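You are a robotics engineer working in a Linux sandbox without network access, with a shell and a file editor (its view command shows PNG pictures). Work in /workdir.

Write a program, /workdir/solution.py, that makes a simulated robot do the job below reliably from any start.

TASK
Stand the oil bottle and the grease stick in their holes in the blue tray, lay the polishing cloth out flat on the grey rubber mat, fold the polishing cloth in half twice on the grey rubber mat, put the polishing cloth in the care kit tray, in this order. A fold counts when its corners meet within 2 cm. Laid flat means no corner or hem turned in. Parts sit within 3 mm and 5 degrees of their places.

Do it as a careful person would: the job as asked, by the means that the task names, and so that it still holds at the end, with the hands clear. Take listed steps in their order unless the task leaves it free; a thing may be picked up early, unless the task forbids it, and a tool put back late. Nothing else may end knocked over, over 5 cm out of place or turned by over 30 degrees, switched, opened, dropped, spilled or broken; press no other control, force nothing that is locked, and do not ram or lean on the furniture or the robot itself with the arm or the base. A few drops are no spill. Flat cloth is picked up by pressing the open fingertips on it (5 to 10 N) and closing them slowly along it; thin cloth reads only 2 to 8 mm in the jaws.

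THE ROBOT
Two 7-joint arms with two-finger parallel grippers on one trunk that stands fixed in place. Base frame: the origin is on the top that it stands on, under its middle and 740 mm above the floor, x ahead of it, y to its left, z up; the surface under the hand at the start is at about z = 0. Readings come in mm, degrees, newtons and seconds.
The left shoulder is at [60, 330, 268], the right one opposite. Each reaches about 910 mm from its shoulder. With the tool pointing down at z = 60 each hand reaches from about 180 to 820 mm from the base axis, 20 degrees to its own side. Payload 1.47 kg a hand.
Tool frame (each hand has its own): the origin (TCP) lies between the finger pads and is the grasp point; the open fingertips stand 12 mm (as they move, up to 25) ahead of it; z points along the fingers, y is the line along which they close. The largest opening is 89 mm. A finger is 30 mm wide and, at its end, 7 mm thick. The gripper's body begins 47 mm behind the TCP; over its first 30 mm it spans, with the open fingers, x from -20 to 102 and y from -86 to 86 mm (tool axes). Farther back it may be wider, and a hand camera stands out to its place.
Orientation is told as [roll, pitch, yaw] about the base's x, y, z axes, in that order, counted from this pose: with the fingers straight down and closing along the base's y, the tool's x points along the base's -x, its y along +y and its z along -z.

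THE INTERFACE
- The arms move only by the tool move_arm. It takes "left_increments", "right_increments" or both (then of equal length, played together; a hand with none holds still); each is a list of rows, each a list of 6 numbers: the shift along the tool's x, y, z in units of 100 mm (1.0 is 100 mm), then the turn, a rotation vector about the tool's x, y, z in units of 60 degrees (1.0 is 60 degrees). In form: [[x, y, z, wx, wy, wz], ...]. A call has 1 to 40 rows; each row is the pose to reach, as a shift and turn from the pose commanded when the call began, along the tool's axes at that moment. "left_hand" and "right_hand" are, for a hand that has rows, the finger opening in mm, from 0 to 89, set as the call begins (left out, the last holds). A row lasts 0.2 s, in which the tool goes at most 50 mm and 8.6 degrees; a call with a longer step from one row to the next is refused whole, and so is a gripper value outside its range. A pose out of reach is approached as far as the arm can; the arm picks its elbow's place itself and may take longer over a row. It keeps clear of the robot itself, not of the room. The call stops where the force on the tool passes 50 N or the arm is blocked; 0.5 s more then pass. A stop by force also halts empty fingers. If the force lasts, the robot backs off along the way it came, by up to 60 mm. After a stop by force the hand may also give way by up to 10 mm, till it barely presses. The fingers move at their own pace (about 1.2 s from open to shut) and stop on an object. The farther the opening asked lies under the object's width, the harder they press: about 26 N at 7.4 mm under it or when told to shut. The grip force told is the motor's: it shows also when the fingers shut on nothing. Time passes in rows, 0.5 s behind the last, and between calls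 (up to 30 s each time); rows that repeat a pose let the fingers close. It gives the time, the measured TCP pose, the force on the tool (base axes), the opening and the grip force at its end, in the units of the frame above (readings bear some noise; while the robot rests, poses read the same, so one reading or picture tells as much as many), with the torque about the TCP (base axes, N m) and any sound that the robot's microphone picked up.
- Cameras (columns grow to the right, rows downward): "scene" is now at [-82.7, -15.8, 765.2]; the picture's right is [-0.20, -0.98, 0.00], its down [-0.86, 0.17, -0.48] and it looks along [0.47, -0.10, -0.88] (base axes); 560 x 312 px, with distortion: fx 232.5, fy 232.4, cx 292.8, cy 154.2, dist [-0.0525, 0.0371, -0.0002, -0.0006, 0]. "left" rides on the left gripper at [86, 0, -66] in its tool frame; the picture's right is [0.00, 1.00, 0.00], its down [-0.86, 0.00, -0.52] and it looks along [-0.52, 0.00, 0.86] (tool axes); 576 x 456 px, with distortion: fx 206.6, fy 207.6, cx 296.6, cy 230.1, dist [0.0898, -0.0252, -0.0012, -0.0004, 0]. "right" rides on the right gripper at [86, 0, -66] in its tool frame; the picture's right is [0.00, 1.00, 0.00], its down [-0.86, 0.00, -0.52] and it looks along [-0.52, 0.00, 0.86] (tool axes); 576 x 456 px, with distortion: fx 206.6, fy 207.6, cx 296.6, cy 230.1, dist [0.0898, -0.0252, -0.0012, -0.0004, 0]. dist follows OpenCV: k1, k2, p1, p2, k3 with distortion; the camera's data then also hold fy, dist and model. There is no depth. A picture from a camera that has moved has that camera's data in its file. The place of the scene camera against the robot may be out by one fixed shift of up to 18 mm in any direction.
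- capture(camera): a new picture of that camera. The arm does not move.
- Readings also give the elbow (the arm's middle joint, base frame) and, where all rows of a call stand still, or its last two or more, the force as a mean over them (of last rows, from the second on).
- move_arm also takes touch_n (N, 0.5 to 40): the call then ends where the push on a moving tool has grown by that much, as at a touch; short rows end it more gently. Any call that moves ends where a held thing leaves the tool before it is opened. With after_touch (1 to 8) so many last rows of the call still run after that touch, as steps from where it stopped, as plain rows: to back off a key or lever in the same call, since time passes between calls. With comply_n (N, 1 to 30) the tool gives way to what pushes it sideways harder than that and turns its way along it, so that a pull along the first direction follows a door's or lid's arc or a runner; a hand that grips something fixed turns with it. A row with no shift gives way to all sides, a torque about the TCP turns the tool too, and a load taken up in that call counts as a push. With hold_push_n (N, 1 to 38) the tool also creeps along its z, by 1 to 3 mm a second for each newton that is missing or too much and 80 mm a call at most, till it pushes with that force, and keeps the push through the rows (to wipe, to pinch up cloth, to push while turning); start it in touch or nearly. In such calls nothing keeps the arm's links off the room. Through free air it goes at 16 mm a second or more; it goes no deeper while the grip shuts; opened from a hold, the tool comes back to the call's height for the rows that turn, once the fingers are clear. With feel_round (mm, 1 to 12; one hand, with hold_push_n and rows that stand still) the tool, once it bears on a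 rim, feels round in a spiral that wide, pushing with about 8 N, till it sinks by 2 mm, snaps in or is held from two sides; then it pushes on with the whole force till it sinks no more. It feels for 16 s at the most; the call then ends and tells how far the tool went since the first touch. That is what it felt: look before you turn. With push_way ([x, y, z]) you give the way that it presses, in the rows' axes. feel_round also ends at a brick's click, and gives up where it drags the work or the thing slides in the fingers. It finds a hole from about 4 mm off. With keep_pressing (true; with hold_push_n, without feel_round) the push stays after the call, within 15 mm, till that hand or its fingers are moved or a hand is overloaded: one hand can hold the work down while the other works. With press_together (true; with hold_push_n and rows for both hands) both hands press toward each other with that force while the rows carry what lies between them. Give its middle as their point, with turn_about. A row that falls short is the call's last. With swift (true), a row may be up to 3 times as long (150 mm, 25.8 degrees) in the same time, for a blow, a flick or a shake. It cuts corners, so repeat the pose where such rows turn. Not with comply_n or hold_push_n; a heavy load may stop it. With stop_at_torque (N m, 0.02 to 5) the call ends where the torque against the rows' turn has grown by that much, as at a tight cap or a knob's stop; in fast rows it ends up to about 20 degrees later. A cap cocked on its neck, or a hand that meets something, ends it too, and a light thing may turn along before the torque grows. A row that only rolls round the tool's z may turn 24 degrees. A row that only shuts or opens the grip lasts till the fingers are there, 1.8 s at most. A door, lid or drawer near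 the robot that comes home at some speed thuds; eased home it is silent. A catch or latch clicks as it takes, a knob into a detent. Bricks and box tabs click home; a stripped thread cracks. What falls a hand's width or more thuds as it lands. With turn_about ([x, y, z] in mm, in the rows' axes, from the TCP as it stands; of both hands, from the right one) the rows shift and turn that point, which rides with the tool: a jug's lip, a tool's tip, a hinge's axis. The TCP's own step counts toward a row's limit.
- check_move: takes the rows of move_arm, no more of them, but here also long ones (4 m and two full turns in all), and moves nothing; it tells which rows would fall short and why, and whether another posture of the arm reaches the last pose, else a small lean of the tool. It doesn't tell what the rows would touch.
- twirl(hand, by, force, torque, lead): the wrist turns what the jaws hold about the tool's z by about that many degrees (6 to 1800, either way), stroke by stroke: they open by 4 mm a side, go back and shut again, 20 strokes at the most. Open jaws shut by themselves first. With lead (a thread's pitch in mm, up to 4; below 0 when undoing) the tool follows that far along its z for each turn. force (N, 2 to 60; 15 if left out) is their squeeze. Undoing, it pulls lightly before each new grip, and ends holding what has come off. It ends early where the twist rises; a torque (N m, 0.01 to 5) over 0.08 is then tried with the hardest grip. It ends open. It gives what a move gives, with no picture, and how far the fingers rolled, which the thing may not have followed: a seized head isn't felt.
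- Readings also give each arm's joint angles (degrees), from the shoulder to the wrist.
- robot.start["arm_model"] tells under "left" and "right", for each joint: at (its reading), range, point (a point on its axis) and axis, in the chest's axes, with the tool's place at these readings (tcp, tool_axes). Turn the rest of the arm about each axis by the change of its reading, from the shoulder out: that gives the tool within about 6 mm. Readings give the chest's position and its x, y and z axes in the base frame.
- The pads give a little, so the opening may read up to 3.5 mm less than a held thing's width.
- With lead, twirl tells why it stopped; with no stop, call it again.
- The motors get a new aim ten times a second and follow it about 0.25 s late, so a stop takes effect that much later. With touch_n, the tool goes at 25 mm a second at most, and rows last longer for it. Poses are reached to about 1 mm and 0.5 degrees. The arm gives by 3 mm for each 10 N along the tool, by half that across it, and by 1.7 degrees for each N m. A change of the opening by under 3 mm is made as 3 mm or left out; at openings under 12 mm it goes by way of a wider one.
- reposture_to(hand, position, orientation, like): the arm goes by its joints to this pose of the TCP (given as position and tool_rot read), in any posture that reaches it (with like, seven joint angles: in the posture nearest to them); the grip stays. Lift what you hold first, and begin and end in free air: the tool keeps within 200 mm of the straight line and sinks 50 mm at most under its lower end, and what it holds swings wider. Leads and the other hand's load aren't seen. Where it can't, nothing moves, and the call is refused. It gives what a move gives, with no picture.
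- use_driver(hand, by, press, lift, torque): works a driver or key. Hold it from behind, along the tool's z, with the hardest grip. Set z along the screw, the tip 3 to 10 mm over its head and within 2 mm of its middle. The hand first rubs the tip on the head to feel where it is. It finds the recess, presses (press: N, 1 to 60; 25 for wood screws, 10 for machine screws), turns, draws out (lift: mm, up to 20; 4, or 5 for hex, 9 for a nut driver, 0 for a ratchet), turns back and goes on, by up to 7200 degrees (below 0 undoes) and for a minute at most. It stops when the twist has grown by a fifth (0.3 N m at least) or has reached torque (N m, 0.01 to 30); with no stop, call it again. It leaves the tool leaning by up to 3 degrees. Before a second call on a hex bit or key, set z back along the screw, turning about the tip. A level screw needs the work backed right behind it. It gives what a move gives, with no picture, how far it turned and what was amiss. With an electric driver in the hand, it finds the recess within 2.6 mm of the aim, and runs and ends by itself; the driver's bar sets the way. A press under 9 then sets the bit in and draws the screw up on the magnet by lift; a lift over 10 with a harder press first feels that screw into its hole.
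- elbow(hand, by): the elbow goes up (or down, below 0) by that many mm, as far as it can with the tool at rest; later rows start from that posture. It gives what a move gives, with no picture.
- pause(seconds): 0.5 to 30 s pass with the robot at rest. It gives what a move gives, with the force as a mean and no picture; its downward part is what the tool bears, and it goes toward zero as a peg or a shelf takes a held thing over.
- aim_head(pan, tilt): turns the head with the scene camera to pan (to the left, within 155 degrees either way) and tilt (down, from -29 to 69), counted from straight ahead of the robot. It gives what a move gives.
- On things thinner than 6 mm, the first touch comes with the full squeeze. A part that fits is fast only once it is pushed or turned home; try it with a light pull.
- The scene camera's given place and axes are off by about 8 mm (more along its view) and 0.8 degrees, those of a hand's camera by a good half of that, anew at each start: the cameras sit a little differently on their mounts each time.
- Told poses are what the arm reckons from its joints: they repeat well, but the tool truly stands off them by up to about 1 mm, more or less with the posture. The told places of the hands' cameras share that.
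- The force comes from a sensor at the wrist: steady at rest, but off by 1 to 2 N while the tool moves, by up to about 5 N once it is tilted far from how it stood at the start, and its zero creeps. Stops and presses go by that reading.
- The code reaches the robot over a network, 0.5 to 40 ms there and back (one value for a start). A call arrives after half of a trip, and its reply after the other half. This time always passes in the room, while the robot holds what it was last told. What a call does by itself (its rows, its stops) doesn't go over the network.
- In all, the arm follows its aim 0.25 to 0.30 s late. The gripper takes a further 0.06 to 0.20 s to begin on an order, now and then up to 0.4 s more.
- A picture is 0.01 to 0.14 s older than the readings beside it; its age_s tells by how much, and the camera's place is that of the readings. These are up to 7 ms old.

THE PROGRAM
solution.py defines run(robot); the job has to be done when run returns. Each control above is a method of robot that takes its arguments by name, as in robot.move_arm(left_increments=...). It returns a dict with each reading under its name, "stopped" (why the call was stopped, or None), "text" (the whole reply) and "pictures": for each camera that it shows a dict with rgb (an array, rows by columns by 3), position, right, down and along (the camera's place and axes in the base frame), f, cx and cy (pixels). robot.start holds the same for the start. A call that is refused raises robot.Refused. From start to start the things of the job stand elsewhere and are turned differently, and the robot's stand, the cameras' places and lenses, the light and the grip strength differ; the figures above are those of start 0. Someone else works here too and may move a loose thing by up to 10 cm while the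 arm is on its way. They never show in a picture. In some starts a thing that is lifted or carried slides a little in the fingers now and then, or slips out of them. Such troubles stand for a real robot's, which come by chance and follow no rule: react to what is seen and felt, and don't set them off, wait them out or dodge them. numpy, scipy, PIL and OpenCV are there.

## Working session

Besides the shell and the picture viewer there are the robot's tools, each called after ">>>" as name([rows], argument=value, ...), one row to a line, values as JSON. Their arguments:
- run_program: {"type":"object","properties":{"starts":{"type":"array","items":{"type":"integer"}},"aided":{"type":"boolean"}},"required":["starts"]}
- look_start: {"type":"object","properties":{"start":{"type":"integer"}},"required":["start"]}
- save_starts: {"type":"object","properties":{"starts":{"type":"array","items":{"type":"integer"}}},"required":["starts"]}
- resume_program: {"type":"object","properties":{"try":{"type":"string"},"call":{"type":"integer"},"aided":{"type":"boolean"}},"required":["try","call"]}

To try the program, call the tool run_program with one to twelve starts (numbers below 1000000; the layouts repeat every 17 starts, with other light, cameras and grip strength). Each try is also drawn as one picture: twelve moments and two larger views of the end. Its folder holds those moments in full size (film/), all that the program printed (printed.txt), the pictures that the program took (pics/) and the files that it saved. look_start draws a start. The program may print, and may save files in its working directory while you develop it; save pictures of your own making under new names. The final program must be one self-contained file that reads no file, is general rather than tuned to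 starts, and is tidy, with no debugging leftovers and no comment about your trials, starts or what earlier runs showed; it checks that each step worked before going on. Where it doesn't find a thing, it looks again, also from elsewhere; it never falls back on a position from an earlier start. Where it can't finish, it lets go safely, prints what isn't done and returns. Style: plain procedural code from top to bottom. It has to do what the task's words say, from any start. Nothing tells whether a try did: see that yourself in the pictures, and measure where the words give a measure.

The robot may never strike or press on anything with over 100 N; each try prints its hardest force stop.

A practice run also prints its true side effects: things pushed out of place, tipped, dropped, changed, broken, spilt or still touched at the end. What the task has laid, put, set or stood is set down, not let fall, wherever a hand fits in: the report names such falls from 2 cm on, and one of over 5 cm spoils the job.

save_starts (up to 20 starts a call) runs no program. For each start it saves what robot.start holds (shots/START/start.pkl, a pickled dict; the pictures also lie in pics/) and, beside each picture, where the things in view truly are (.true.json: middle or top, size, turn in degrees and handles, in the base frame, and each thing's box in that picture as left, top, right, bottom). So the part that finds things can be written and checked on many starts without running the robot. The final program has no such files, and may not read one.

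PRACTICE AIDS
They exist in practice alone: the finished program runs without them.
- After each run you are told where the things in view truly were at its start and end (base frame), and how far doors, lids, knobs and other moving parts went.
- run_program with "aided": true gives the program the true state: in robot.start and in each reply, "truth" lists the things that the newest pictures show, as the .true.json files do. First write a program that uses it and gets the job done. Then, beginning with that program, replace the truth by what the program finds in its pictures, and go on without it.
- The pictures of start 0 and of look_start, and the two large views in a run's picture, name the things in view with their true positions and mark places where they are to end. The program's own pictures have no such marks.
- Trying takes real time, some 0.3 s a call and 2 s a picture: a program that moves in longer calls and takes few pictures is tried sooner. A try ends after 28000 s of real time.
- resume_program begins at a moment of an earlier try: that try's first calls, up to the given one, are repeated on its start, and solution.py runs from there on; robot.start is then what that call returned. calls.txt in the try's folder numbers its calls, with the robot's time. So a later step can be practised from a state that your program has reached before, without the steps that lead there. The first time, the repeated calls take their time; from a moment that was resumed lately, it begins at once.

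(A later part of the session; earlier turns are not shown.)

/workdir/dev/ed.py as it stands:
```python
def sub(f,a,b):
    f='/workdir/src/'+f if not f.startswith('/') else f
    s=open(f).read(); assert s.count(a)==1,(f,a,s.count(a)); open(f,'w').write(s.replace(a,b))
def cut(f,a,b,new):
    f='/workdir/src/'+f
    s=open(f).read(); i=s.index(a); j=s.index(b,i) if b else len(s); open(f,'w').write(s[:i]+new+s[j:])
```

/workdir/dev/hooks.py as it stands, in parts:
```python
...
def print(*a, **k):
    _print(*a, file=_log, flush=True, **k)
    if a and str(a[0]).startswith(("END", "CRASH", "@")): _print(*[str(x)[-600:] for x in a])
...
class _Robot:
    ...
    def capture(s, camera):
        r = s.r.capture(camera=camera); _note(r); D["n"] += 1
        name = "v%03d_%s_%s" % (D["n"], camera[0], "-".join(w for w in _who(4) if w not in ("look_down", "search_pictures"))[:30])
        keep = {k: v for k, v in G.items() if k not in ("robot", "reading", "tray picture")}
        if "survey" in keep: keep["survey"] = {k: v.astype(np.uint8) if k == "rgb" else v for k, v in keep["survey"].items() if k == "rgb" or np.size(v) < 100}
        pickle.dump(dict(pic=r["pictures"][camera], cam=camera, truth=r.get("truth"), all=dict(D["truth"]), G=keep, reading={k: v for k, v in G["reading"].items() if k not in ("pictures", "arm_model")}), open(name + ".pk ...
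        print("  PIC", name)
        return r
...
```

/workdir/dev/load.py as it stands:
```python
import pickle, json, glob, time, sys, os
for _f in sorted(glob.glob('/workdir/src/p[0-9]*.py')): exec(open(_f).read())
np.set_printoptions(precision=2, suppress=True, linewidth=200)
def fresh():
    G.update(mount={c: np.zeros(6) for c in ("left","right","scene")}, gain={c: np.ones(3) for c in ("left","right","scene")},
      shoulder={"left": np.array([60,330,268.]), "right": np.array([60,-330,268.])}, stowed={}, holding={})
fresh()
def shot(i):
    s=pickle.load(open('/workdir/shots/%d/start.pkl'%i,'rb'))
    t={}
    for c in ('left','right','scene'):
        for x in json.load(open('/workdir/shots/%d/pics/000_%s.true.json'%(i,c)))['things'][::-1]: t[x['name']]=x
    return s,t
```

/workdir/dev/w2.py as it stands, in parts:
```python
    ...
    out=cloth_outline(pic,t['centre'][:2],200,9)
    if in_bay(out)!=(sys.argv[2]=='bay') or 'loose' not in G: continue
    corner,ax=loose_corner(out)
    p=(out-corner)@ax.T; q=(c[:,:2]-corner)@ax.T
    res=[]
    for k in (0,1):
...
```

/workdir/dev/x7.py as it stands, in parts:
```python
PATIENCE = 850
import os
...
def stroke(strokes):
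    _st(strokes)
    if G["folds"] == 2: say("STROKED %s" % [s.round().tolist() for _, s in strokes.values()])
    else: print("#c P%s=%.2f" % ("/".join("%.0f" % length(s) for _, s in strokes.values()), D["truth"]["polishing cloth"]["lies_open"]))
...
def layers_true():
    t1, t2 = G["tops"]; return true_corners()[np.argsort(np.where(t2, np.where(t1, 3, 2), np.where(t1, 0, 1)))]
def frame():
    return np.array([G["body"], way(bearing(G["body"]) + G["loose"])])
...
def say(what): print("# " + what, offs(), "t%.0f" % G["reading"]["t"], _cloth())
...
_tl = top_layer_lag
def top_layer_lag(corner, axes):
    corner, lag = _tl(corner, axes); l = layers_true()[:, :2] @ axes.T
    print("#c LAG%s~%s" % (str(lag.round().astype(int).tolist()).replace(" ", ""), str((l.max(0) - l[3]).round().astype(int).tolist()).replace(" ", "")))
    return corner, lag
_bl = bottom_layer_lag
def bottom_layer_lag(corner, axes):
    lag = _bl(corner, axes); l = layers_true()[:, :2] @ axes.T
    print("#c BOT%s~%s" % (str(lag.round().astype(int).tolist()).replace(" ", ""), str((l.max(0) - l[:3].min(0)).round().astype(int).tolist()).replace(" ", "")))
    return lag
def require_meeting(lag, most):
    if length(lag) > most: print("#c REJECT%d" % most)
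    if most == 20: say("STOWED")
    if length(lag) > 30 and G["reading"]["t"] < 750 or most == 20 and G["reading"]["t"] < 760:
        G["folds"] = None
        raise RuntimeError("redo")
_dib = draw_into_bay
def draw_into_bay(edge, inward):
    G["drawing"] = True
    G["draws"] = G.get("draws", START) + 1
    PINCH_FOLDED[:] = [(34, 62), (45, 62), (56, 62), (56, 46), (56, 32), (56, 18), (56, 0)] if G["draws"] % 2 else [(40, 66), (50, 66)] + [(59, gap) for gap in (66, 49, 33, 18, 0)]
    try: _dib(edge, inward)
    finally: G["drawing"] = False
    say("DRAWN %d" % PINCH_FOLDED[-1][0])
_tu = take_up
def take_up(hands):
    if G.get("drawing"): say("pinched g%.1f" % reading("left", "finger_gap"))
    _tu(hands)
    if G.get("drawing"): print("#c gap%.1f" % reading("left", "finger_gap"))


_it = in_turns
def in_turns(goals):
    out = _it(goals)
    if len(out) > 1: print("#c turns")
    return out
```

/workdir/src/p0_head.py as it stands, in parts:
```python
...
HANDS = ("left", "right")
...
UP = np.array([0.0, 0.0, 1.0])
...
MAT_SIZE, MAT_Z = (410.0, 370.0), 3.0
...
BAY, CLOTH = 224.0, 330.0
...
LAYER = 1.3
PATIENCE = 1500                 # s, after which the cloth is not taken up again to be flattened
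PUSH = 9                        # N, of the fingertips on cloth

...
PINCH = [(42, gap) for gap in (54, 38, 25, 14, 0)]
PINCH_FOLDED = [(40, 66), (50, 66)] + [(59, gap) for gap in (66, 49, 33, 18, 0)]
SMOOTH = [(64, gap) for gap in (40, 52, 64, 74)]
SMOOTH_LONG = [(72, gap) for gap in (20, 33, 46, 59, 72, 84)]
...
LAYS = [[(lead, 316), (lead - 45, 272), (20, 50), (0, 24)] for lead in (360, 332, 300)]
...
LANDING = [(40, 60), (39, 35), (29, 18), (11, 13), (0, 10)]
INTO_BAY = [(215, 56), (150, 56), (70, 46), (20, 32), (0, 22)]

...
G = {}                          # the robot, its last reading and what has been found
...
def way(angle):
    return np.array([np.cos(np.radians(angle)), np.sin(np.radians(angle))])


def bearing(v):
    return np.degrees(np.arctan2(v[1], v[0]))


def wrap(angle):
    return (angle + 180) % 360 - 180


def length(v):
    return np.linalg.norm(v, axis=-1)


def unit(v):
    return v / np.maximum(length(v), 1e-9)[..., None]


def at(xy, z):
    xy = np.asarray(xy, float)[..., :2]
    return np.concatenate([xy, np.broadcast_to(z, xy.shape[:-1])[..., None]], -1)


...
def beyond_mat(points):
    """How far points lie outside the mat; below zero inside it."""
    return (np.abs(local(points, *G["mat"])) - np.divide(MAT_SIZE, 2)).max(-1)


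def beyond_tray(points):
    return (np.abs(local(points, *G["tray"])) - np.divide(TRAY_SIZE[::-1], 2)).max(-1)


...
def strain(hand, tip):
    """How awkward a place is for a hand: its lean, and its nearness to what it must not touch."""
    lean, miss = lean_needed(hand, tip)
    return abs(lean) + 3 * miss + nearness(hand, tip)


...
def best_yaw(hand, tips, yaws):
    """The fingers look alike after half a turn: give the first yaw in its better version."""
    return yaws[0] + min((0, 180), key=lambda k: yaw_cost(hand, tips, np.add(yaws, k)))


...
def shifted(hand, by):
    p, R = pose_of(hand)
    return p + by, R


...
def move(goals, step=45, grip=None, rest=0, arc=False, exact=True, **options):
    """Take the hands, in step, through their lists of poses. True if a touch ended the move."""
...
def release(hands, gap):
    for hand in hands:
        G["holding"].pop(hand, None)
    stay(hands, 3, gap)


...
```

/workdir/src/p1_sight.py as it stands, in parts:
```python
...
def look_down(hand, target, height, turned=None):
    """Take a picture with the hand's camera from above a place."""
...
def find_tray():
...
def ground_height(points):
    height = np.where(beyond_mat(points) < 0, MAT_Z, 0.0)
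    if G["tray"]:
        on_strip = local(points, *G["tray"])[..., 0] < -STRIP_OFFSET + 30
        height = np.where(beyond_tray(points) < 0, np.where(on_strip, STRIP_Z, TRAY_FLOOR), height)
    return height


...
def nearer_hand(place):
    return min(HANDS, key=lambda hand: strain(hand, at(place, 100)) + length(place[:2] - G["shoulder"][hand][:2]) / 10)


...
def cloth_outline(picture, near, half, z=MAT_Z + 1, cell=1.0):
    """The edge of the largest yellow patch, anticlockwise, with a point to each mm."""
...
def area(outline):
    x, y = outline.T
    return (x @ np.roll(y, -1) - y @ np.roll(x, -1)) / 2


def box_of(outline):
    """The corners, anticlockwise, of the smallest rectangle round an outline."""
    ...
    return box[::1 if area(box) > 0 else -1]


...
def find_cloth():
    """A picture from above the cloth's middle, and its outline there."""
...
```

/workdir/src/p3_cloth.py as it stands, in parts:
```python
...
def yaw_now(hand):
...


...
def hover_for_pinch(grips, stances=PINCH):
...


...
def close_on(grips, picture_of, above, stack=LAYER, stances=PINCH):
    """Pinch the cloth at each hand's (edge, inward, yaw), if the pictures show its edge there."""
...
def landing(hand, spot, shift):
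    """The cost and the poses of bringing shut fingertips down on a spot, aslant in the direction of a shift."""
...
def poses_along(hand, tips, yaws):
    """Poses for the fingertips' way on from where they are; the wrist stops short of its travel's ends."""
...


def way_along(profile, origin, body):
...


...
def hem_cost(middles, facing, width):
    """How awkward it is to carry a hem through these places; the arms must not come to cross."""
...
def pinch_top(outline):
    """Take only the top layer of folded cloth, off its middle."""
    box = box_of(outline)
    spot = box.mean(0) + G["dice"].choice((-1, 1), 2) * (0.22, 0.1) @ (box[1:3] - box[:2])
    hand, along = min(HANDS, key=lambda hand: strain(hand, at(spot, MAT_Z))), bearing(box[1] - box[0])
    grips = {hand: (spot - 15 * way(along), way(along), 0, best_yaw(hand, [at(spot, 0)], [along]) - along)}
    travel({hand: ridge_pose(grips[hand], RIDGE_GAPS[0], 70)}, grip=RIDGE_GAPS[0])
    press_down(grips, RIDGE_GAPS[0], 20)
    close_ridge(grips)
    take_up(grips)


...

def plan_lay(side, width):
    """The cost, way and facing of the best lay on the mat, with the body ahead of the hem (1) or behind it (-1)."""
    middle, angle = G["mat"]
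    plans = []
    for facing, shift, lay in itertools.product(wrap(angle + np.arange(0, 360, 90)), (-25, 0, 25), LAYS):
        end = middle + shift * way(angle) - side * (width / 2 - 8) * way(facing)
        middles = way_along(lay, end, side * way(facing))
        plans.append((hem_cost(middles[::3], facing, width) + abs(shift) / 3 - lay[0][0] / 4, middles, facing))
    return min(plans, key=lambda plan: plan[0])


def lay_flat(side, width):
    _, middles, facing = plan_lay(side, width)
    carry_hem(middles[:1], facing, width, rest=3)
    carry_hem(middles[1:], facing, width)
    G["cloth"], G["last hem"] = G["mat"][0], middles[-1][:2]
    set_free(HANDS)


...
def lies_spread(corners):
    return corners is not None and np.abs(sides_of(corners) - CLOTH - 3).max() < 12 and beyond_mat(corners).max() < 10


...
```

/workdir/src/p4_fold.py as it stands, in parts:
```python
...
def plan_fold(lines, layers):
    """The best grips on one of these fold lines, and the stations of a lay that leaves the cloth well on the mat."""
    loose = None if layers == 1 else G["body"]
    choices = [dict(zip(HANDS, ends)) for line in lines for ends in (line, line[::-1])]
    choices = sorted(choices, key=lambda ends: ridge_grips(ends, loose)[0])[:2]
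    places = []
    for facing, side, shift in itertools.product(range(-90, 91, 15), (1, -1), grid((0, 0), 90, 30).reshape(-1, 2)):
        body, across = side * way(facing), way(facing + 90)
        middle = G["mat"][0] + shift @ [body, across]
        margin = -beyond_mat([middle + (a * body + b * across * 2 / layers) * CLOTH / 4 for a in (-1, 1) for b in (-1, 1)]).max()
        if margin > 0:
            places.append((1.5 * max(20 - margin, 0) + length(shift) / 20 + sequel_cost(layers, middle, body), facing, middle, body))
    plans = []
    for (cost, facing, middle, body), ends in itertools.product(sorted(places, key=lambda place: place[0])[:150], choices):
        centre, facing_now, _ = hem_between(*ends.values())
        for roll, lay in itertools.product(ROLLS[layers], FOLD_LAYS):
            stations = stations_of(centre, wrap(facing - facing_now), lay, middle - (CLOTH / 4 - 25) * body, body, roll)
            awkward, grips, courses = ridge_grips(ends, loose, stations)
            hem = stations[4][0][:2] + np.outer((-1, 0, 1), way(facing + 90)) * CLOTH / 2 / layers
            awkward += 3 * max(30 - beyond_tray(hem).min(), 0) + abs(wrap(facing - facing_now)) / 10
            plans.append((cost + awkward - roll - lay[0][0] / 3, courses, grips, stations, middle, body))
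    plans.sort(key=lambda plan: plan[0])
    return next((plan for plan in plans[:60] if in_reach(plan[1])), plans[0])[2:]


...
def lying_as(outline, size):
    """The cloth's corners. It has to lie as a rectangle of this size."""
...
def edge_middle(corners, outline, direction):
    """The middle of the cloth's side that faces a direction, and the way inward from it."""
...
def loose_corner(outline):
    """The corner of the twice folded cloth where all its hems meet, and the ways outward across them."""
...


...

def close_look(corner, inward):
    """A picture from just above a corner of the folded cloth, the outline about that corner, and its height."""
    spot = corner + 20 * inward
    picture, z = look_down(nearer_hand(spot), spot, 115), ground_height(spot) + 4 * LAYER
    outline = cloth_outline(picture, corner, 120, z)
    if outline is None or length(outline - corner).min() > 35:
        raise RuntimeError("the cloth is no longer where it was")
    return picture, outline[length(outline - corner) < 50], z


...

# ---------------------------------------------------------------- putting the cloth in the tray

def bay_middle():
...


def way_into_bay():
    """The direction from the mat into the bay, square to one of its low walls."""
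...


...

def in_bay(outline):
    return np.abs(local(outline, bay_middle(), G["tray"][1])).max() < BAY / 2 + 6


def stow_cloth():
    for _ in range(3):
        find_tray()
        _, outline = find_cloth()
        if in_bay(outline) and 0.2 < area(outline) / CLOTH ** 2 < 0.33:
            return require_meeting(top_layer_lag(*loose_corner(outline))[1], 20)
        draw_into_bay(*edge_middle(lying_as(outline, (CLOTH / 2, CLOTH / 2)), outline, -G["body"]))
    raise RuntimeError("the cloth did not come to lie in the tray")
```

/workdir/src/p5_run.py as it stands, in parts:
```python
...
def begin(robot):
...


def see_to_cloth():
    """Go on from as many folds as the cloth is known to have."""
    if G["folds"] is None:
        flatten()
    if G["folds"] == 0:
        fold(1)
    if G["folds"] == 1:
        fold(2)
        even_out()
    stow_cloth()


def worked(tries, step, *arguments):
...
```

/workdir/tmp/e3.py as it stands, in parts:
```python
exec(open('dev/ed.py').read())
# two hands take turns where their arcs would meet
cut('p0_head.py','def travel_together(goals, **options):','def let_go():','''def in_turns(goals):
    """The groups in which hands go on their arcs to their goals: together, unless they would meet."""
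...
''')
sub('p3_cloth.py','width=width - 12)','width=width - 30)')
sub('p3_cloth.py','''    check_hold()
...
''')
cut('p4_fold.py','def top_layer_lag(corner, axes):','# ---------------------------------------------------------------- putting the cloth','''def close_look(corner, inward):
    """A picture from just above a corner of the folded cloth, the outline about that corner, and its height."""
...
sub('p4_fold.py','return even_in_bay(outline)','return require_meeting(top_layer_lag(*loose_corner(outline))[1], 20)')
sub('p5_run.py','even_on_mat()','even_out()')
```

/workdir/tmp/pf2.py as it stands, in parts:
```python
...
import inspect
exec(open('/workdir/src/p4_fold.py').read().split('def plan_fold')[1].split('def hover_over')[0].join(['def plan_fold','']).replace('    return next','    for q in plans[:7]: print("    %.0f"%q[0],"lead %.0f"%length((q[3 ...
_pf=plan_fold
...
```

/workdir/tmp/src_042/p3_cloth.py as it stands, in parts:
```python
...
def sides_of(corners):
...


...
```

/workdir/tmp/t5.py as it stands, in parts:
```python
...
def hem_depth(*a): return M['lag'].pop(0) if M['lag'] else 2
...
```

```bash
cd /workdir; python3 - <<'EOF'
s=open('dev/w2.py').read()
s=s.replace("""or 'loose' not in G: continue
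    corner,ax=loose_corner(out)""",""": continue
    box=box_of(out); k=length(box-c[:,:2].mean(0)).argmin(); corner=box[k]
    ax=unit(np.array([box[k]-box[k-1],box[k]-box[(k+1)%4]]))
    if abs(ax[1]@G['body'])>abs(ax[0]@G['body']): ax=ax[::-1]""")
open('dev/w2.py','w').write(s)
EOF
python3 dev/w2.py '08[789]_start*' bay
```

```text
087 100 v054 W [164. 169.] box [168. 172.] area 0.253  x [ -2.  -0.   0. -10.]  y [-4. -6. -9.  0.] z [ 5.  6.  8. 10.] max 13 2D 13
087 101 v055 W [171. 165.] box [174. 166.] area 0.256  x [-18.  -6.   0.  -2.]  y [-3. -2.  0. -4.] z [ 5.  8. 10. 12.] max 19 2D 19
087 104 v065 W [163. 165.] box [165. 169.] area 0.244  x [-0.  0. -1.  0.]  y [ 0. -4. -0. -4.] z [5. 7. 7. 9.] max 6 2D 4
087 107 v090 W [177. 170.] box [186. 179.] area 0.274  x [-27. -14.   0.  -4.]  y [-18. -20.   0.  -4.] z [5. 5. 5. 9.] max 33 2D 33
087 110 v077 W [180. 170.] box [181. 172.] area 0.268  x [-18.   0.  -2. -17.]  y [-5. -7.  0. -0.] z [ 6.  5. 13. 10.] max 19 2D 18
087 111 v054 W [172. 164.] box [174. 167.] area 0.256  x [-12.  -2.  -1.   0.]  y [-2.  0. -3. -2.] z [ 5.  6.  7. 11.] max 13 2D 12
088 120 v066 W [173. 176.] box [175. 178.] area 0.261  x [-11.   0. -18. -31.]  y [-13. -15.   0.  -4.] z [ 5.  5.  7. 17.] max 35 2D 33
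088 121 v049 W [167. 170.] box [169. 172.] area 0.255  x [ -5.  -0.   0. -11.]  y [-6. -6.  0. -7.] z [ 6. 11. 13. 14.] max 13 2D 13
088 123 v056 W [171. 170.] box [173. 173.] area 0.254  x [-12.  -6.   0. -19.]  y [  0.  -5. -12. -11.] z [10. 14. 14. 23.] max 21 2D 19
088 124 v053 W [170. 164.] box [172. 166.] area 0.251  x [ -8.  -1.   0. -21.]  y [-3. -1.  0. -2.] z [ 5.  7.  9. 10.] max 21 2D 21
088 125 v062 W [170. 168.] box [173. 170.] area 0.254  x [ -6.   0.  -1. -14.]  y [-0. -0. -6.  0.] z [ 5.  6. 15. 15.] max 17 2D 15
088 126 v084 W [174. 165.] box [176. 169.] area 0.258  x [-15.  -3.   0. -21.]  y [ 0. -5. -3. -3.] z [ 5.  5.  8. 11.] max 21 2D 21
088 127 v053 W [171. 173.] box [174. 175.] area 0.259  x [ -6.   0.  -1. -21.]  y [-12. -10.   0.  -0.] z [ 6. 12. 14. 13.] max 23 2D 23
088 128 v096 W [170. 167.] box [173. 168.] area 0.256  x [-15.  -2.   0.  -1.]  y [-2. -1. -4.  0.] z [ 5.  6.  6. 13.] max 16 2D 15
088 129 v077 W [166. 169.] box [169. 170.] area 0.250  x [ -5.   0.  -1. -12.]  y [-4. -4. -6.  0.] z [ 6.  7.  9. 18.] max 17 2D 13
088 130 v086 W [173. 166.] box [173. 166.] area 0.250  x [-12.  -2.   0. -17.]  y [ 0. -3. -4. -2.] z [ 5.  5.  7. 13.] max 18 2D 17
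088 131 v068 W [177. 164.] box [179. 165.] area 0.258  x [-14.   0. -17. -25.]  y [-17.   0. -10.  -5.] z [5. 5. 8. 8.] max 26 2D 26
089 38  v067 W [167. 168.] box [169. 171.] area 0.256  x [-5. -3.  0. -1.]  y [-7. -2. -4.  0.] z [ 6.  8. 15. 19.] max 15 2D 8
089 38  v069 W [168. 168.] box [171. 170.] area 0.256  x [-5. -3.  0. -1.]  y [-7. -2. -4.  0.] z [ 6.  8. 15. 19.] max 15 2D 8
089 40  v077 W [169. 167.] box [171. 170.] area 0.255  x [-6. -1.  0. -4.]  y [-1. -1. -5.  0.] z [ 5. 10. 22. 23.] max 18 2D 7
089 41  v068 W [166. 168.] box [171. 172.] area 0.252  x [-3.  0. -2. -5.]  y [-21.  -6.  -4.   0.] z [ 5.  5. 14. 13.] max 23 2D 21
089 42  v058 W [168. 171.] box [170. 173.] area 0.260  x [-7. -1.  0. -4.]  y [-4. -6.  0. -6.] z [5. 5. 6. 9.] max 8 2D 8
089 42  v060 W [171. 169.] box [173. 170.] area 0.262  x [-7. -1.  0. -4.]  y [-4. -6.  0. -6.] z [5. 5. 6. 9.] max 8 2D 8
089 43  v068 W [162. 169.] box [169. 170.] area 0.251  x [-10.  -3.   0.  -3.]  y [-3. -4.  0. -9.] z [ 5. 11. 12. 19.] max 17 2D 10
089 43  v070 W [166. 167.] box [173. 168.] area 0.254  x [-10.  -3.   0.  -3.]  y [-3. -4.  0. -9.] z [ 5. 11. 12. 19.] max 17 2D 10
089 44  v057 W [178. 169.] box [179. 170.] area 0.266  x [-27.  -8.   0.  -9.]  y [  0.  -2. -10.  -7.] z [ 5.  6.  9. 15.] max 29 2D 29
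089 44  v059 W [180. 169.] box [181. 170.] area 0.268  x [-27.  -8.   0.  -9.]  y [  0.  -2. -10.  -7.] z [ 5.  6.  9. 15.] max 29 2D 29
089 44  v091 W [168. 170.] box [171. 172.] area 0.256  x [-10.  -2.   0.  -1.]  y [-8. -9.  0. -7.] z [ 5. 11. 11. 14.] max 15 2D 13
089 45  v058 W [172. 168.] box [174. 172.] area 0.259  x [ -3.  -0.   0. -20.]  y [-23.  -4.  -5.   0.] z [ 5.  8. 13. 11.] max 29 2D 28
089 45  v060 W [172. 169.] box [175. 172.] area 0.259  x [ -4.  -0.   0. -20.]  y [-23.  -4.  -5.   0.] z [ 5.  8. 13. 11.] max 29 2D 28
089 49  v066 W [164. 169.] box [165. 173.] area 0.245  x [-3.  0. -2. -6.]  y [-6. -4. -1.  0.] z [ 5.  6. 15. 15.] max 12 2D 7
089 49  v068 W [164. 169.] box [165. 173.] area 0.245  x [-3.  0. -2. -6.]  y [-6. -4. -1.  0.] z [ 5.  6. 15. 15.] max 12 2D 7
089 49  v103 W [166. 168.] box [169. 169.] area 0.249  x [-16.   0.  -1.  -4.]  y [  0. -11.  -9.  -2.] z [ 7.  5. 18. 19.] max 20 2D 19
089 50  v055 W [181. 169.] box [182. 172.] area 0.265  x [-18.  -0.   0. -16.]  y [-3. -5. -7.  0.] z [ 5.  6. 18. 19.] max 23 2D 19
089 50  v057 W [181. 169.] box [182. 171.] area 0.266  x [-18.  -0.   0. -16.]  y [-3. -5. -7.  0.] z [ 5.  6. 18. 19.] max 23 2D 19
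089 50  v090 W [164. 173.] box [167. 174.] area 0.253  x [-10.  -9.   0.  -6.]  y [ -1.   0. -12.  -7.] z [ 9. 11. 11. 15.] max 15 2D 15
089 52  v061 W [166. 167.] box [167. 169.] area 0.251  x [-6. -1.  0. -3.]  y [ 0. -1. -3. -0.] z [ 5.  7.  8. 16.] max 11 2D 6
089 52  v063 W [166. 167.] box [167. 170.] area 0.251  x [-6. -1.  0. -3.]  y [ 0. -1. -3. -0.] z [ 5.  7.  8. 16.] max 11 2D 6
089 52  v091 W [167. 168.] box [170. 171.] area 0.256  x [-5. -1.  0. -6.]  y [-5. -4.  0. -4.] z [ 5.  6.  7. 20.] max 15 2D 7
```

```bash
cd /workdir; python3 dev/w2.py '08[789]_start*' mat | cut -c1-200
```

```text
087 100 v044 W [164. 164.] box [171. 166.] area 0.246  x [-9. -4.  0. -7.]  y [-1. -1.  0. -2.] z [4. 5. 7. 9.] max 10 2D 9
087 101 v045 W [173. 168.] box [175. 174.] area 0.264  x [-7. -6.  0. -8.]  y [-10.   0.  -1. -13.] z [ 4.  8.  9. 14.] max 15 2D 14
087 104 v055 W [169. 162.] box [171. 175.] area 0.252  x [-6.  0.  0. -2.]  y [-1. -6.  0. -7.] z [4. 4. 5. 8.] max 8 2D 8
087 107 v080 W [169. 171.] box [172. 175.] area 0.249  x [-11.  -1.   0. -18.]  y [-14. -16.   0.  -6.] z [4. 4. 4. 7.] max 20 2D 20
087 110 v067 W [165. 171.] box [173. 175.] area 0.260  x [-9.  0. -2. -9.]  y [ -8.  -8.   0. -10.] z [ 4.  4. 11. 13.] max 13 2D 12
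087 111 v044 W [171. 168.] box [174. 169.] area 0.258  x [-13.  -2.   0.  -5.]  y [-0.  0. -6. -2.] z [ 4.  4.  5. 11.] max 14 2D 14
088 120 v059 W [180. 166.] box [181. 171.] area 0.269  x [-14.  -2.   0. -18.]  y [-7. -8.  0. -6.] z [ 4.  4. 11. 14.] max 19 2D 19
088 120 v063 W [179. 172.] box [179. 174.] area 0.268  x [-14.  -2.   0. -21.]  y [-8. -9. -1.  0.] z [ 4.  4. 10. 16.] max 24 2D 21
088 121 v042 W [174. 169.] box [177. 170.] area 0.264  x [-11.  -2.   0. -11.]  y [ -8.  -6.   0. -17.] z [ 4.  8. 10. 11.] max 20 2D 20
088 121 v046 W [173. 170.] box [178. 174.] area 0.263  x [-10.  -1.   0. -14.]  y [-11.  -9.   0.  -6.] z [ 4.  7.  9. 11.] max 16 2D 15
088 123 v049 W [171. 174.] box [173. 178.] area 0.253  x [-18.  -7.   0. -12.]  y [  0.  -7. -16. -18.] z [ 8. 14. 12. 22.] max 24 2D 24
088 123 v053 W [171. 165.] box [173. 168.] area 0.250  x [-15.  -4.   0. -14.]  y [  0.  -5. -13.  -6.] z [ 7. 11. 10. 20.] max 20 2D 20
088 124 v046 W [173. 164.] box [175. 167.] area 0.260  x [ -9.  -2.   0. -11.]  y [-7. -1.  0. -7.] z [ 4.  4.  7. 10.] max 13 2D 13
088 124 v050 W [174. 165.] box [178. 167.] area 0.258  x [ -9.  -2.   0. -13.]  y [-7. -1.  0. -1.] z [4. 4. 7. 9.] max 13 2D 13
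088 125 v056 W [173. 169.] box [176. 170.] area 0.259  x [-11.  -1.   0.  -6.]  y [-0.  0. -5. -1.] z [ 4.  4. 14. 12.] max 16 2D 12
088 125 v059 W [176. 167.] box [179. 168.] area 0.262  x [-11.  -1.   0.  -6.]  y [-0.  0. -5. -1.] z [ 4.  4. 14. 12.] max 16 2D 12
088 126 v078 W [179. 167.] box [180. 169.] area 0.265  x [-19.  -7.   0. -18.]  y [ 0. -4. -4. -2.] z [ 4.  4.  5. 10.] max 19 2D 19
088 126 v081 W [182. 166.] box [183. 168.] area 0.266  x [-19.  -7.   0. -18.]  y [ 0. -4. -4. -2.] z [ 4.  4.  5. 10.] max 19 2D 19
088 127 v046 W [174. 168.] box [176. 170.] area 0.262  x [-11.  -2.   0.  -9.]  y [ -8.  -3.   0. -12.] z [4. 4. 5. 9.] max 16 2D 15
088 127 v050 W [175. 173.] box [176. 175.] area 0.262  x [ -9.   0.  -2. -12.]  y [-15. -11.   0.  -6.] z [4. 4. 4. 9.] max 17 2D 17
088 128 v056 W [172. 171.] box [174. 174.] area 0.261  x [-15.   0.  -0.  -1.]  y [ -2.   0.  -6. -23.] z [ 4.  4.  7. 11.] max 26 2D 25
088 128 v059 W [167. 164.] box [169. 169.] area 0.250  x [-12.   0.  -2.  -1.]  y [-11.  -0.   0. -13.] z [ 4.  4.  6. 11.] max 16 2D 16
088 128 v089 W [173. 171.] box [175. 174.] area 0.260  x [-10.  -2.   0.  -5.]  y [-4.  0. -6. -4.] z [ 4.  5.  7. 16.] max 13 2D 10
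088 128 v093 W [176. 167.] box [177. 168.] area 0.261  x [-10.  -2.   0.  -8.]  y [-4. -0. -3.  0.] z [ 4.  5.  6. 13.] max 11 2D 10
088 129 v071 W [170. 168.] box [172. 170.] area 0.258  x [-7. -0. -0.  0.]  y [ 0. -1. -2. -3.] z [ 4.  4.  6. 17.] max 15 2D 8
088 129 v074 W [172. 168.] box [173. 170.] area 0.259  x [-7. -0. -0.  0.]  y [ 0. -1. -2. -3.] z [ 4.  4.  6. 17.] max 15 2D 8
088 130 v052 W [166. 171.] box [181. 174.] area 0.254  x [  0.  -9. -13. -30.]  y [-56. -16.   0.  -4.] z [4. 4. 4. 8.] max 60 2D 60
088 130 v054 W [165. 172.] box [181. 175.] area 0.255  x [  0. -10. -14. -31.]  y [-56. -16.   0.  -4.] z [4. 4. 4. 8.] max 60 2D 60
088 130 v080 W [176. 166.] box [178. 170.] area 0.256  x [-14.  -2.   0. -10.]  y [ 0. -4. -4. -3.] z [ 4.  4.  5. 11.] max 15 2D 15
088 130 v083 W [178. 166.] box [179. 168.] area 0.258  x [-14.  -2.   0. -10.]  y [ 0. -4. -4. -3.] z [ 4.  4.  5. 11.] max 15 2D 15
088 131 v061 W [171. 167.] box [175. 168.] area 0.254  x [-10.  -4.   0.  -9.]  y [-18.   0. -14. -12.] z [4. 4. 6. 8.] max 19 2D 19
088 131 v065 W [174. 168.] box [177. 171.] area 0.261  x [ -9.  -3.   0. -11.]  y [-18.   0. -11.  -5.] z [4. 4. 6. 8.] max 19 2D 19
089 38  v058 W [171. 169.] box [174. 173.] area 0.254  x [-10.  -5.   0.  -9.]  y [-8. -3. -7.  0.] z [ 5.  7. 13. 18.] max 15 2D 11
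089 38  v064 W [169. 169.] box [172. 174.] area 0.256  x [-14.  -9.   0.  -2.]  y [-7. -1. -4.  0.] z [ 4.  6. 12. 19.] max 20 2D 14
089 39  v051 W [172. 165.] box [179. 168.] area 0.261  x [-8. -0.  0. -9.]  y [-12.  -9.   0. -20.] z [ 4.  4.  4. 13.] max 23 2D 22
089 39  v057 W [170. 169.] box [180. 178.] area 0.259  x [-8. -0.  0. -7.]  y [-30. -20.   0. -17.] z [ 4.  4.  4. 13.] max 31 2D 31
089 39  v058 W [177. 177.] box [180. 180.] area 0.271  x [-9. -1.  0. -7.]  y [-30. -20.   0. -17.] z [ 4.  4.  4. 13.] max 31 2D 31
089 40  v068 W [176. 169.] box [176. 173.] area 0.262  x [-13.   0.  -0. -11.]  y [-2. -3. -7.  0.] z [ 4.  6. 20. 17.] max 21 2D 14
089 40  v074 W [168. 165.] box [172. 168.] area 0.250  x [-16.  -3.   0.  -6.]  y [-1. -3. -5.  0.] z [ 4.  6. 16. 17.] max 20 2D 16
089 41  v059 W [174. 169.] box [176. 172.] area 0.267  x [-5.  0.  0. -6.]  y [-13.   0.  -3.  -7.] z [ 4.  4. 14. 14.] max 15 2D 14
089 41  v065 W [169. 165.] box [172. 171.] area 0.253  x [-6. -1.  0. -3.]  y [-13.   0.  -2.  -1.] z [ 4.  4. 13. 14.] max 16 2D 14
089 42  v049 W [172. 174.] box [174. 175.] area 0.265  x [-8. -1.  0. -9.]  y [-10.  -8.   0. -10.] z [4. 5. 5. 9.] max 14 2D 13
089 42  v055 W [168. 174.] box [172. 176.] area 0.259  x [-11.  -3.   0.  -2.]  y [-11.  -9.   0.  -6.] z [4. 5. 5. 8.] max 16 2D 16
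089 42  v087 W [175. 165.] box [177. 190.] area 0.266  x [-15.  -8.   0. -12.]  y [-27. -33.  -6.   0.] z [4. 6. 8. 4.] max 33 2D 33
089 42  v093 W [171. 167.] box [174. 190.] area 0.265  x [-16.  -9.   0.  -4.]  y [-24. -29.  -2.   0.] z [4. 6. 4. 4.] max 30 2D 30
089 42  v094 W [171. 167.] box [173. 189.] area 0.265  x [-16.  -9.   0.  -4.]  y [-24. -29.  -2.   0.] z [4. 6. 4. 4.] max 30 2D 30
089 43  v059 W [172. 170.] box [174. 173.] area 0.261  x [-13.  -2.   0. -13.]  y [ -6.  -6.   0. -12.] z [ 4. 10. 11. 17.] max 19 2D 18
089 43  v065 W [168. 170.] box [170. 171.] area 0.252  x [-14.  -3.   0.  -2.]  y [-7. -6.  0. -6.] z [ 4.  8.  9. 19.] max 19 2D 16
089 44  v048 W [175. 167.] box [176. 169.] area 0.258  x [-18.   0.  -0.  -9.]  y [  0.  -3. -11.  -6.] z [ 4.  6. 13. 14.] max 22 2D 21
089 44  v054 W [166. 168.] box [170. 171.] area 0.251  x [-30. -12.   0.  -8.]  y [  0.  -2. -13.  -8.] z [ 4.  5. 10. 11.] max 33 2D 33
089 44  v082 W [172. 173.] box [174. 176.] area 0.264  x [-12.  -4.   0.  -7.]  y [-11. -10.   0. -17.] z [ 4. 11. 14. 14.] max 19 2D 18
089 44  v088 W [168. 173.] box [171. 175.] area 0.257  x [-14.  -4.   0.  -1.]  y [-11. -10.   0.  -6.] z [ 4.  9. 10. 12.] max 19 2D 18
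089 45  v049 W [172. 173.] box [177. 175.] area 0.270  x [-5. -1.  0. -6.]  y [-20.   0.  -4. -15.] z [ 4.  7. 11. 12.] max 21 2D 20
089 45  v055 W [166. 164.] box [169. 166.] area 0.246  x [-6. -2.  0. -5.]  y [-20.   0.  -2.  -2.] z [ 4.  6. 10. 10.] max 20 2D 20
089 49  v057 W [177. 168.] box [180. 170.] area 0.268  x [-17.   0.  -2.  -8.]  y [-4. -1.  0. -8.] z [ 6.  4. 16.  9.] max 18 2D 17
089 49  v063 W [167. 169.] box [169. 172.] area 0.253  x [-17.   0.  -0.  -2.]  y [-7. -4.  0. -3.] z [ 6.  4. 11. 12.] max 19 2D 18
089 49  v094 W [179. 167.] box [180. 175.] area 0.262  x [-18.   0.  -0. -14.]  y [ 0. -8. -9. -8.] z [ 7.  4. 20. 16.] max 24 2D 20
089 49  v100 W [169. 173.] box [171. 174.] area 0.258  x [-18.   0.  -0.  -6.]  y [ -5. -13. -14.   0.] z [ 6.  4. 17. 14.] max 23 2D 21
089 50  v046 W [175. 165.] box [178. 169.] area 0.262  x [-16.   0.  -1.  -8.]  y [  0.  -0.  -2. -11.] z [ 6.  8. 18. 17.] max 19 2D 16
089 50  v052 W [167. 167.] box [170. 169.] area 0.251  x [-16.   0.  -0.  -4.]  y [ 0. -1. -2. -0.] z [ 5.  5. 15. 21.] max 20 2D 16
089 50  v081 W [173. 175.] box [176. 178.] area 0.263  x [-21.  -8.   0.  -7.]  y [ -1.   0. -17. -14.] z [ 7. 10. 12. 14.] max 27 2D 26
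089 50  v087 W [175. 173.] box [177. 175.] area 0.261  x [-22.  -8.   0.  -5.]  y [ -1.   0. -15.  -6.] z [ 6.  9. 12. 17.] max 27 2D 26
089 52  v052 W [175. 166.] box [177. 170.] area 0.259  x [-13.  -3.   0.  -8.]  y [-2. -4. -4.  0.] z [ 4.  5.  6. 16.] max 13 2D 13
089 52  v058 W [174. 166.] box [175. 168.] area 0.259  x [-15.  -4.   0.  -2.]  y [-0. -2. -4.  0.] z [ 4.  5.  5. 14.] max 16 2D 16
089 52  v082 W [176. 168.] box [179. 170.] area 0.265  x [-11.  -0.   0. -22.]  y [-8. -7. -0.  0.] z [ 4.  4.  4. 20.] max 28 2D 23
089 52  v088 W [172. 170.] box [177. 173.] area 0.263  x [-17.  -5.   0.  -5.]  y [-8. -7.  0. -2.] z [ 4.  4.  4. 19.] max 20 2D 19
```

```bash
cd /workdir; cp -r src old/src_089; cat > dev/e4.py <<'EOF'
exec(open('dev/ed.py').read())
cut('p3_cloth.py','def plan_lay(side, width):','def lay_flat(side, width):','''def hem_fouling(middle, facing, width):
    """By how much the hem of hanging cloth comes too near the foot of an arm."""
    hem = middle[:2] + np.outer(np.linspace(-0.5, 0.5, 15), width * way(facing + 90))
    return max(110 - min(length(hem - G["shoulder"][hand][:2]).min() for hand in HANDS), 0)


def plan_lay(side, width):
    """The cost, way and facing of the best lay on the mat, with the body ahead of the hem (1) or behind it (-1)."""
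    middle, angle = G["mat"]
    plans = []
    for facing, shift, beyond, lay in itertools.product(wrap(angle + np.arange(0, 360, 90)), (-30, 0, 30), (0, 30), LAYS):
        end = middle + shift * way(angle) - side * (width / 2 - 8 + beyond) * way(facing)
        middles = way_along(lay, end, side * way(facing))
        cost = hem_cost(middles[::3], facing, width) + 2 * hem_fouling(middles[0], facing, CLOTH)
        plans.append((cost + abs(shift) / 2.5 + beyond - lay[0][0] / 4, middles, facing))
    return min(plans, key=lambda plan: plan[0])


''')
sub('p3_cloth.py','beyond_mat(corners).max() < 10','beyond_mat(corners).max() < 16')
sub('p3_cloth.py','''    spot = box.mean(0) + G["dice"].choice((-1, 1), 2) * (0.22, 0.1) @ (box[1:3] - box[:2])
    hand, along = min(HANDS, key=lambda hand: strain(hand, at(spot, MAT_Z))), bearing(box[1] - box[0])
''','''    spots = [box.mean(0) + share @ (box[1:3] - box[:2]) for share in itertools.product((-0.22, 0.22), (-0.1, 0.1))]
    hand, spot = min(itertools.product(HANDS, spots), key=lambda choice: strain(choice[0], at(choice[1], MAT_Z)) + G["dice"].uniform(0, 3))
    along = bearing(box[1] - box[0])
''')
sub('p4_fold.py','''        margin = -beyond_mat([middle + (a * body + b * across * 2 / layers) * CLOTH / 4 for a in (-1, 1) for b in (-1, 1)]).max()
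''','''        margin = -beyond_mat([middle + a * body + b * across * CLOTH / 2 / layers
                              for a in (-CLOTH / 4 - SETTLE * (layers - 1), CLOTH / 4) for b in (-1, 1)]).max()
''')
sub('p4_fold.py','''            awkward += 3 * max(30 - beyond_tray(hem).min(), 0) + abs(wrap(facing - facing_now)) / 10
''','''            awkward += 3 * max(30 - beyond_tray(hem).min(), 0) + abs(wrap(facing - facing_now)) / 10
            awkward += 2 * hem_fouling(stations[4][0], facing, CLOTH / layers)
''')
cut('p4_fold.py','def close_look(corner, inward):','# ---------------------------------------------------------------- putting','''def top_layer_lag(corner, axes):
    """Look closely at the loose corner: where it is, and how far the top layer stops short of it either way."""
    spot = corner - 20 * axes.sum(0)
    picture, z = look_down(nearer_hand(spot), spot, 115), ground_height(spot) + 4 * LAYER
    outline = cloth_outline(picture, corner, 120, z)
    if outline is None or length(outline - corner).min() > 35:
        raise RuntimeError("the cloth is no longer where it was")
    corner = (outline[length(outline - corner) < 50] @ axes.T).max(0) @ axes
    return corner, np.maximum([hem_depth(picture, corner, *ways, z) for ways in (axes, axes[::-1])], 0)


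def bottom_layer_lag(picture, outline):
    """How far the hidden bottom layer may stop short of the loose corner: by as much as the folded cloth is too large."""
    middle = outline.mean(0)
    return sides_of(box_of(cloth_outline(picture, middle, 200, ground_height(middle) + 4 * LAYER))).max() - (CLOTH / 2 - 3)


def require_meeting(lag, most):
    """Have the cloth folded anew if its corners may be too far apart, and there is time."""
    if lag > most and G["reading"]["t"] < PATIENCE - 600:
        G["folds"] = None
        raise RuntimeError("the cloth's corners may be %.0f mm apart" % lag)
    if lag > 20:
        print("Not done: the cloth's corners are about %.0f mm apart" % lag)


def even_out():
    """Stroke the top layer of the twice folded cloth out to the other corners, and see that they meet."""
    picture, outline = find_cloth()
    require_meeting(bottom_layer_lag(picture, outline), 19)
    corner, axes = loose_corner(outline)
    corner, lag = top_layer_lag(corner, axes)
    shift = np.clip(lag + (2, -2), 0, (22, 16)) @ axes
    if length(shift) > 6:
        spot = corner - (np.minimum(lag, 20) + 45) @ axes
        stroke({min(HANDS, key=lambda hand: landing(hand, spot, shift)[0]): (spot, shift)})
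        corner, lag = top_layer_lag(corner, axes)
    require_meeting(length(lag), 16)


def last_fold(outline):
    """The middle of the twice folded cloth's last fold, and the way inward from it."""
    return edge_middle(lying_as(outline, (CLOTH / 2, CLOTH / 2)), outline, -G["body"])


def draw_by_fold(edge, inward, goal, heading, stances):
    """Pinch the folded cloth at its last fold, and draw it low over the table until that fold lies at goal."""
    end = goal - stances[-1][0] * heading
    steps = [step for step in DRAW if step[0] <= max((end - edge) @ heading, 0)]
    tips = [at(edge + 20 * inward, 40), *way_along(steps, end, -heading)]
    turns = np.r_[0, np.full(len(steps), wrap(bearing(-heading) - bearing(inward)))]
    grips = {"left": (edge, inward, best_yaw("left", tips, bearing(inward) + 90 + turns))}
    hover_for_pinch(grips, stances)
    close_on(grips, {"left": capture("left")}, 16, 4 * LAYER, stances)
    G["body"] = unit(inward - heading)
    move({"left": poses_along("left", tips, yaw_now("left") + turns)}, step=20, rest=1)
    release(["left"], 45)
    move({"left": [shifted("left", 70 * UP)]})
    G["cloth"], G["body"] = goal - CLOTH / 4 * heading, -heading


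def settle():
    """Draw the folded cloth a little way over the mat, which holds its bottom layer back until the fold is tight."""
    edge, inward = last_fold(find_cloth()[1])
    draw_by_fold(edge, inward, edge - SETTLE * inward, -inward, PINCH_LOOSE)


''')
cut('p4_fold.py','def draw_into_bay(edge, inward):','def in_bay(outline):','')
s=open('src/p4_fold.py').read()
s=s[:s.index('def stow_cloth():')]+'''def stow_cloth():
    for _ in range(3):
        find_tray()
        picture, outline = find_cloth()
        if in_bay(outline) and 0.2 < area(outline) / CLOTH ** 2 < 0.33:
            require_meeting(bottom_layer_lag(picture, outline), 13.5)
            return require_meeting(length(top_layer_lag(*loose_corner(outline))[1]), 15)
        draw_by_fold(*last_fold(outline), bay_middle() + 104 * way_into_bay(), way_into_bay(), PINCH_TIGHT)
    raise RuntimeError("the cloth did not come to lie in the tray")
'''
open('src/p4_fold.py','w').write(s)
sub('p5_run.py','''        even_out()
''','''        even_out()
        settle()
        even_out()
''')
sub('p0_head.py','''PINCH_FOLDED = [(40, 66), (50, 66)] + [(59, gap) for gap in (66, 49, 33, 18, 0)]
''','''PINCH_LOOSE = [(40, 66), (50, 66)] + [(59, gap) for gap in (66, 49, 33, 18, 0)]
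PINCH_TIGHT = [(34, 62), (45, 62)] + [(56, gap) for gap in (62, 46, 32, 18, 0)]
''')
sub('p0_head.py','INTO_BAY =','DRAW =')
sub('p0_head.py','''PUSH = 9 ''','''SETTLE = 60.0                   # how far the folded cloth is drawn over the mat
PUSH = 9 ''')
EOF
python3 dev/e4.py; python3 - <<'EOF'
s=open('/workdir/dev/x7.py').read()
s=s.replace('PATIENCE = 850','PATIENCE = 520')
a=s.index('_bl = bottom_layer_lag'); b=s.index('_tu = take_up')
s=s[:a]+'''_bl = bottom_layer_lag
def bottom_layer_lag(picture, outline):
    lag = _bl(picture, outline); l = layers_true()[:, :2] @ frame().T
    print("#c BOT%.0f~%s" % (lag, str((l.max(0) - l[:3].min(0)).round().astype(int).tolist()).replace(" ", "")))
    return lag
def require_meeting(lag, most):
    if lag > most: print("#c REJECT%d" % most)
    if most == 15: say("STOWED")
    if most == 15 and G["reading"]["t"] < 470 or lag > 26 and G["reading"]["t"] < 450:
        G["folds"] = None
        globals()["PATIENCE"] = 680
        raise RuntimeError("redo")
_dbf = draw_by_fold
def draw_by_fold(edge, inward, goal, heading, stances):
    G["drawing"] = True
    try: _dbf(edge, inward, goal, heading, stances)
    finally: G["drawing"] = False
    say("DRAWN %d" % stances[-1][0])
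_run = run
def run(robot):
    begin(robot)
    worked(3, find_mat); worked(2, find_tray)
    worked(20, see_to_cloth)
    worked(2, travel, {})
'''+s[b:]
open('/workdir/dev/x8.py','w').write(s)
EOF
cat dev/hooks.py dev/res.py | head -80; cat tmp/t5.py | head -40; grep -n "PINCH_FOLDED\|INTO_BAY\|close_look\|draw_into_bay" src/*.py dev/trace.py dev/hooks.py dev/res.py
```

```text
# ================= dev hooks (not part of the final program) =================
import pickle, time, inspect, sys, traceback
np.set_printoptions(precision=1, suppress=True, linewidth=220, legacy="1.25")
_print, _log = print, open("log.txt", "w")
def print(*a, **k):
    _print(*a, file=_log, flush=True, **k)
    if a and str(a[0]).startswith(("END", "CRASH", "@")): _print(*[str(x)[-600:] for x in a])
D = {"n": 0, "T": time.time(), "truth": {}}
_SKIP = {"play", "move", "stay", "_w", "_move_arm", "_capture", "capture", "travel_together", "press_and_slide", "work_pressed", "<module>", "run", "<lambda>", "<genexpr>", "<listcomp>"}
def _who(k=3):
    f, out = sys._getframe(1), []
    while f and len(out) < k:
        if f.f_code.co_name not in _SKIP and f.f_globals is globals(): out.append(f.f_code.co_name)
        f = f.f_back
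    return out
def _note(r):
    for t in r.get("truth") or []: D["truth"][t["name"] + ("" if "centre" in t or t["name"] != "care kit tray" else " bay")] = t
def _cloth():
    t = D["truth"].get("polishing cloth")
    return "" if not t else "C %s top %d open %.2f" % (str(np.array(t["own_corners"]).astype(int).tolist()).replace(" ", ""), t["top_z"], t["lies_open"])
def _parts():
    return " ".join("%s %s t%s" % (n[0], np.array(D["truth"][n]["centre"]).astype(int), D["truth"][n].get("tilt")) for n in ("rail oil bottle", "grease stick") if n in D["truth"])
def _fmt(v):
    if isinstance(v, dict): return "{" + ", ".join("%s: %s" % (k, _fmt(x)) for k, x in v.items()) + "}" if "rgb" not in v and "outline" not in v else "<>"
    if isinstance(v, (list, tuple)): return "(" + ", ".join(_fmt(x) for x in v[:10]) + ")"
    if isinstance(v, np.ndarray): return str(v) if v.size <= 8 else "<%s>" % (v.shape,)
    if isinstance(v, (float, np.floating)): return "%.2f" % v
    return str(v)
class _Robot:
    def __init__(s, r): s.r = r; s.start = r.start; s.Refused = r.Refused; _note(r.start)
    def __getattr__(s, k): return getattr(s.r, k)
    def move_arm(s, **kw):
        r = s.r.move_arm(**kw); _note(r)
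        line = "  %.1f %s" % (r["t"], "<".join(_who(2)))
        for h in HANDS:
            if h + "_increments" in kw:
                line += " | %s %s %s F%s g%.1f/%.0f" % (h[0], np.array(r[h + "_position"]), np.array(r[h + "_tool_rot"]).round().astype(int), np.array(r[h + "_contact_force"]).round().astype(int), r[h + "_finger_gap"], r[h + "_grasp_force"])
        who = _who(9)
        print(line, (r["stopped"] or "")[:90], _parts() if any("part" in w for w in who) else _cloth() if "travel" not in who else "")
        if "short" in r["text"] or "could not" in r["text"]: print("     TEXT", [l for l in r["text"].split("\n") if "short" in l or "could not" in l], r["left_joint angles"], r["right_joint angles"])
        return r
    def capture(s, camera):
        r = s.r.capture(camera=camera); _note(r); D["n"] += 1
        name = "v%03d_%s_%s" % (D["n"], camera[0], "-".join(w for w in _who(4) if w not in ("look_down", "search_pictures"))[:30])
        keep = {k: v for k, v in G.items() if k not in ("robot", "reading", "tray picture")}
        if "survey" in keep: keep["survey"] = {k: v.astype(np.uint8) if k == "rgb" else v for k, v in keep["survey"].items() if k == "rgb" or np.size(v) < 100}
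        pickle.dump(dict(pic=r["pictures"][camera], cam=camera, truth=r.get("truth"), all=dict(D["truth"]), G=keep, reading={k: v for k, v in G["reading"].items() if k not in ("pictures", "arm_model")}), open(name + ".pkl", "wb"))
        print("  PIC", name)
        return r
def _trace(*names):
    for name in names:
        if name not in globals(): continue
        def make(f, name):
            def _w(*a, **k):
                T = time.process_time()
                try: out = f(*a, **k)
                except RuntimeError as e:
                    print("!!", name, "raised", e); raise
                print(">>", name, _fmt(a), "->", _fmt(out), "(cpu %.1f, real %.0f)" % (time.process_time() - T, time.time() - D["T"]))
                return out
            return _w
        globals()[name] = make(globals()[name], name)
_run = run
def run(robot):
    try: _run(_Robot(robot))
    except SystemError: print("@ out of time")
    except Exception: print("CRASH", traceback.format_exc())
    print("END", _cloth(), _parts(), "real %.0f" % (time.time() - D["T"]))
_trace(*open_trace)

def resume(robot):
    """rebuild G from the saved picture nearest before this moment"""
    import glob
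    t, best = robot.start["t"], None
    for folder in FOLDERS:
        for f in sorted(glob.glob("/workdir/runs/%s/v*.pkl" % folder))[::-1]:
            d = pickle.load(open(f, "rb"))
            if abs(d["reading"]["t"] - t) < 0.25 and length(np.subtract(d["reading"]["left_position"], robot.start["left_position"])) < 2 \
               and length(np.subtract(d["reading"]["right_position"], robot.start["right_position"])) < 2:
exec(open('/workdir/dev/mock.py').read())
D={"truth":{}}
def _cloth(): return ""
def true_corners(): return np.array(D["truth"]["polishing cloth"]["own_corners"], float)
def settruth(c,mid): D["truth"]["polishing cloth"]={"own_corners":at(np.array(c),np.array([4,6,9,16.])),"centre":at(mid,5),"lies_open":1}; D["truth"]["care kit tray"]={"centre":[0,0,0]}
exec(open('/workdir/dev/'+sys.argv[1]).read())
def hem_depth(*a): return M['lag'].pop(0) if M['lag'] else 2
for k,f in enumerate('AB'):
    Mock(f); START=k; G['folds']=None; G['cloth']=None; M.update(cloth=rect(*G['mat'],322,333),taut=[280]*20,lag=[3,9,3,3,15,2]); M['verbose']=False
    settruth(M['cloth'],G['mat'][0]); G['reading']['t']=0
    G["reading"]["t"]=0; worked(1, see_to_cloth); G['folds']=None; G['dice']; shake_out(*find_cloth()); let_go()
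dev/trace.py:1:open_trace = "find_mat find_tray held_offset find_part relay_part insert_part stow_part tip_near smooth pinch_corners close_on in_reach pinch_edge drag_out trail_out plan_relay lay_flat shake_out stretch plan_fold fold hem_ahead edge_middle flatten stow_cloth pinch_top draw_into_bay on_one_level".split()
```

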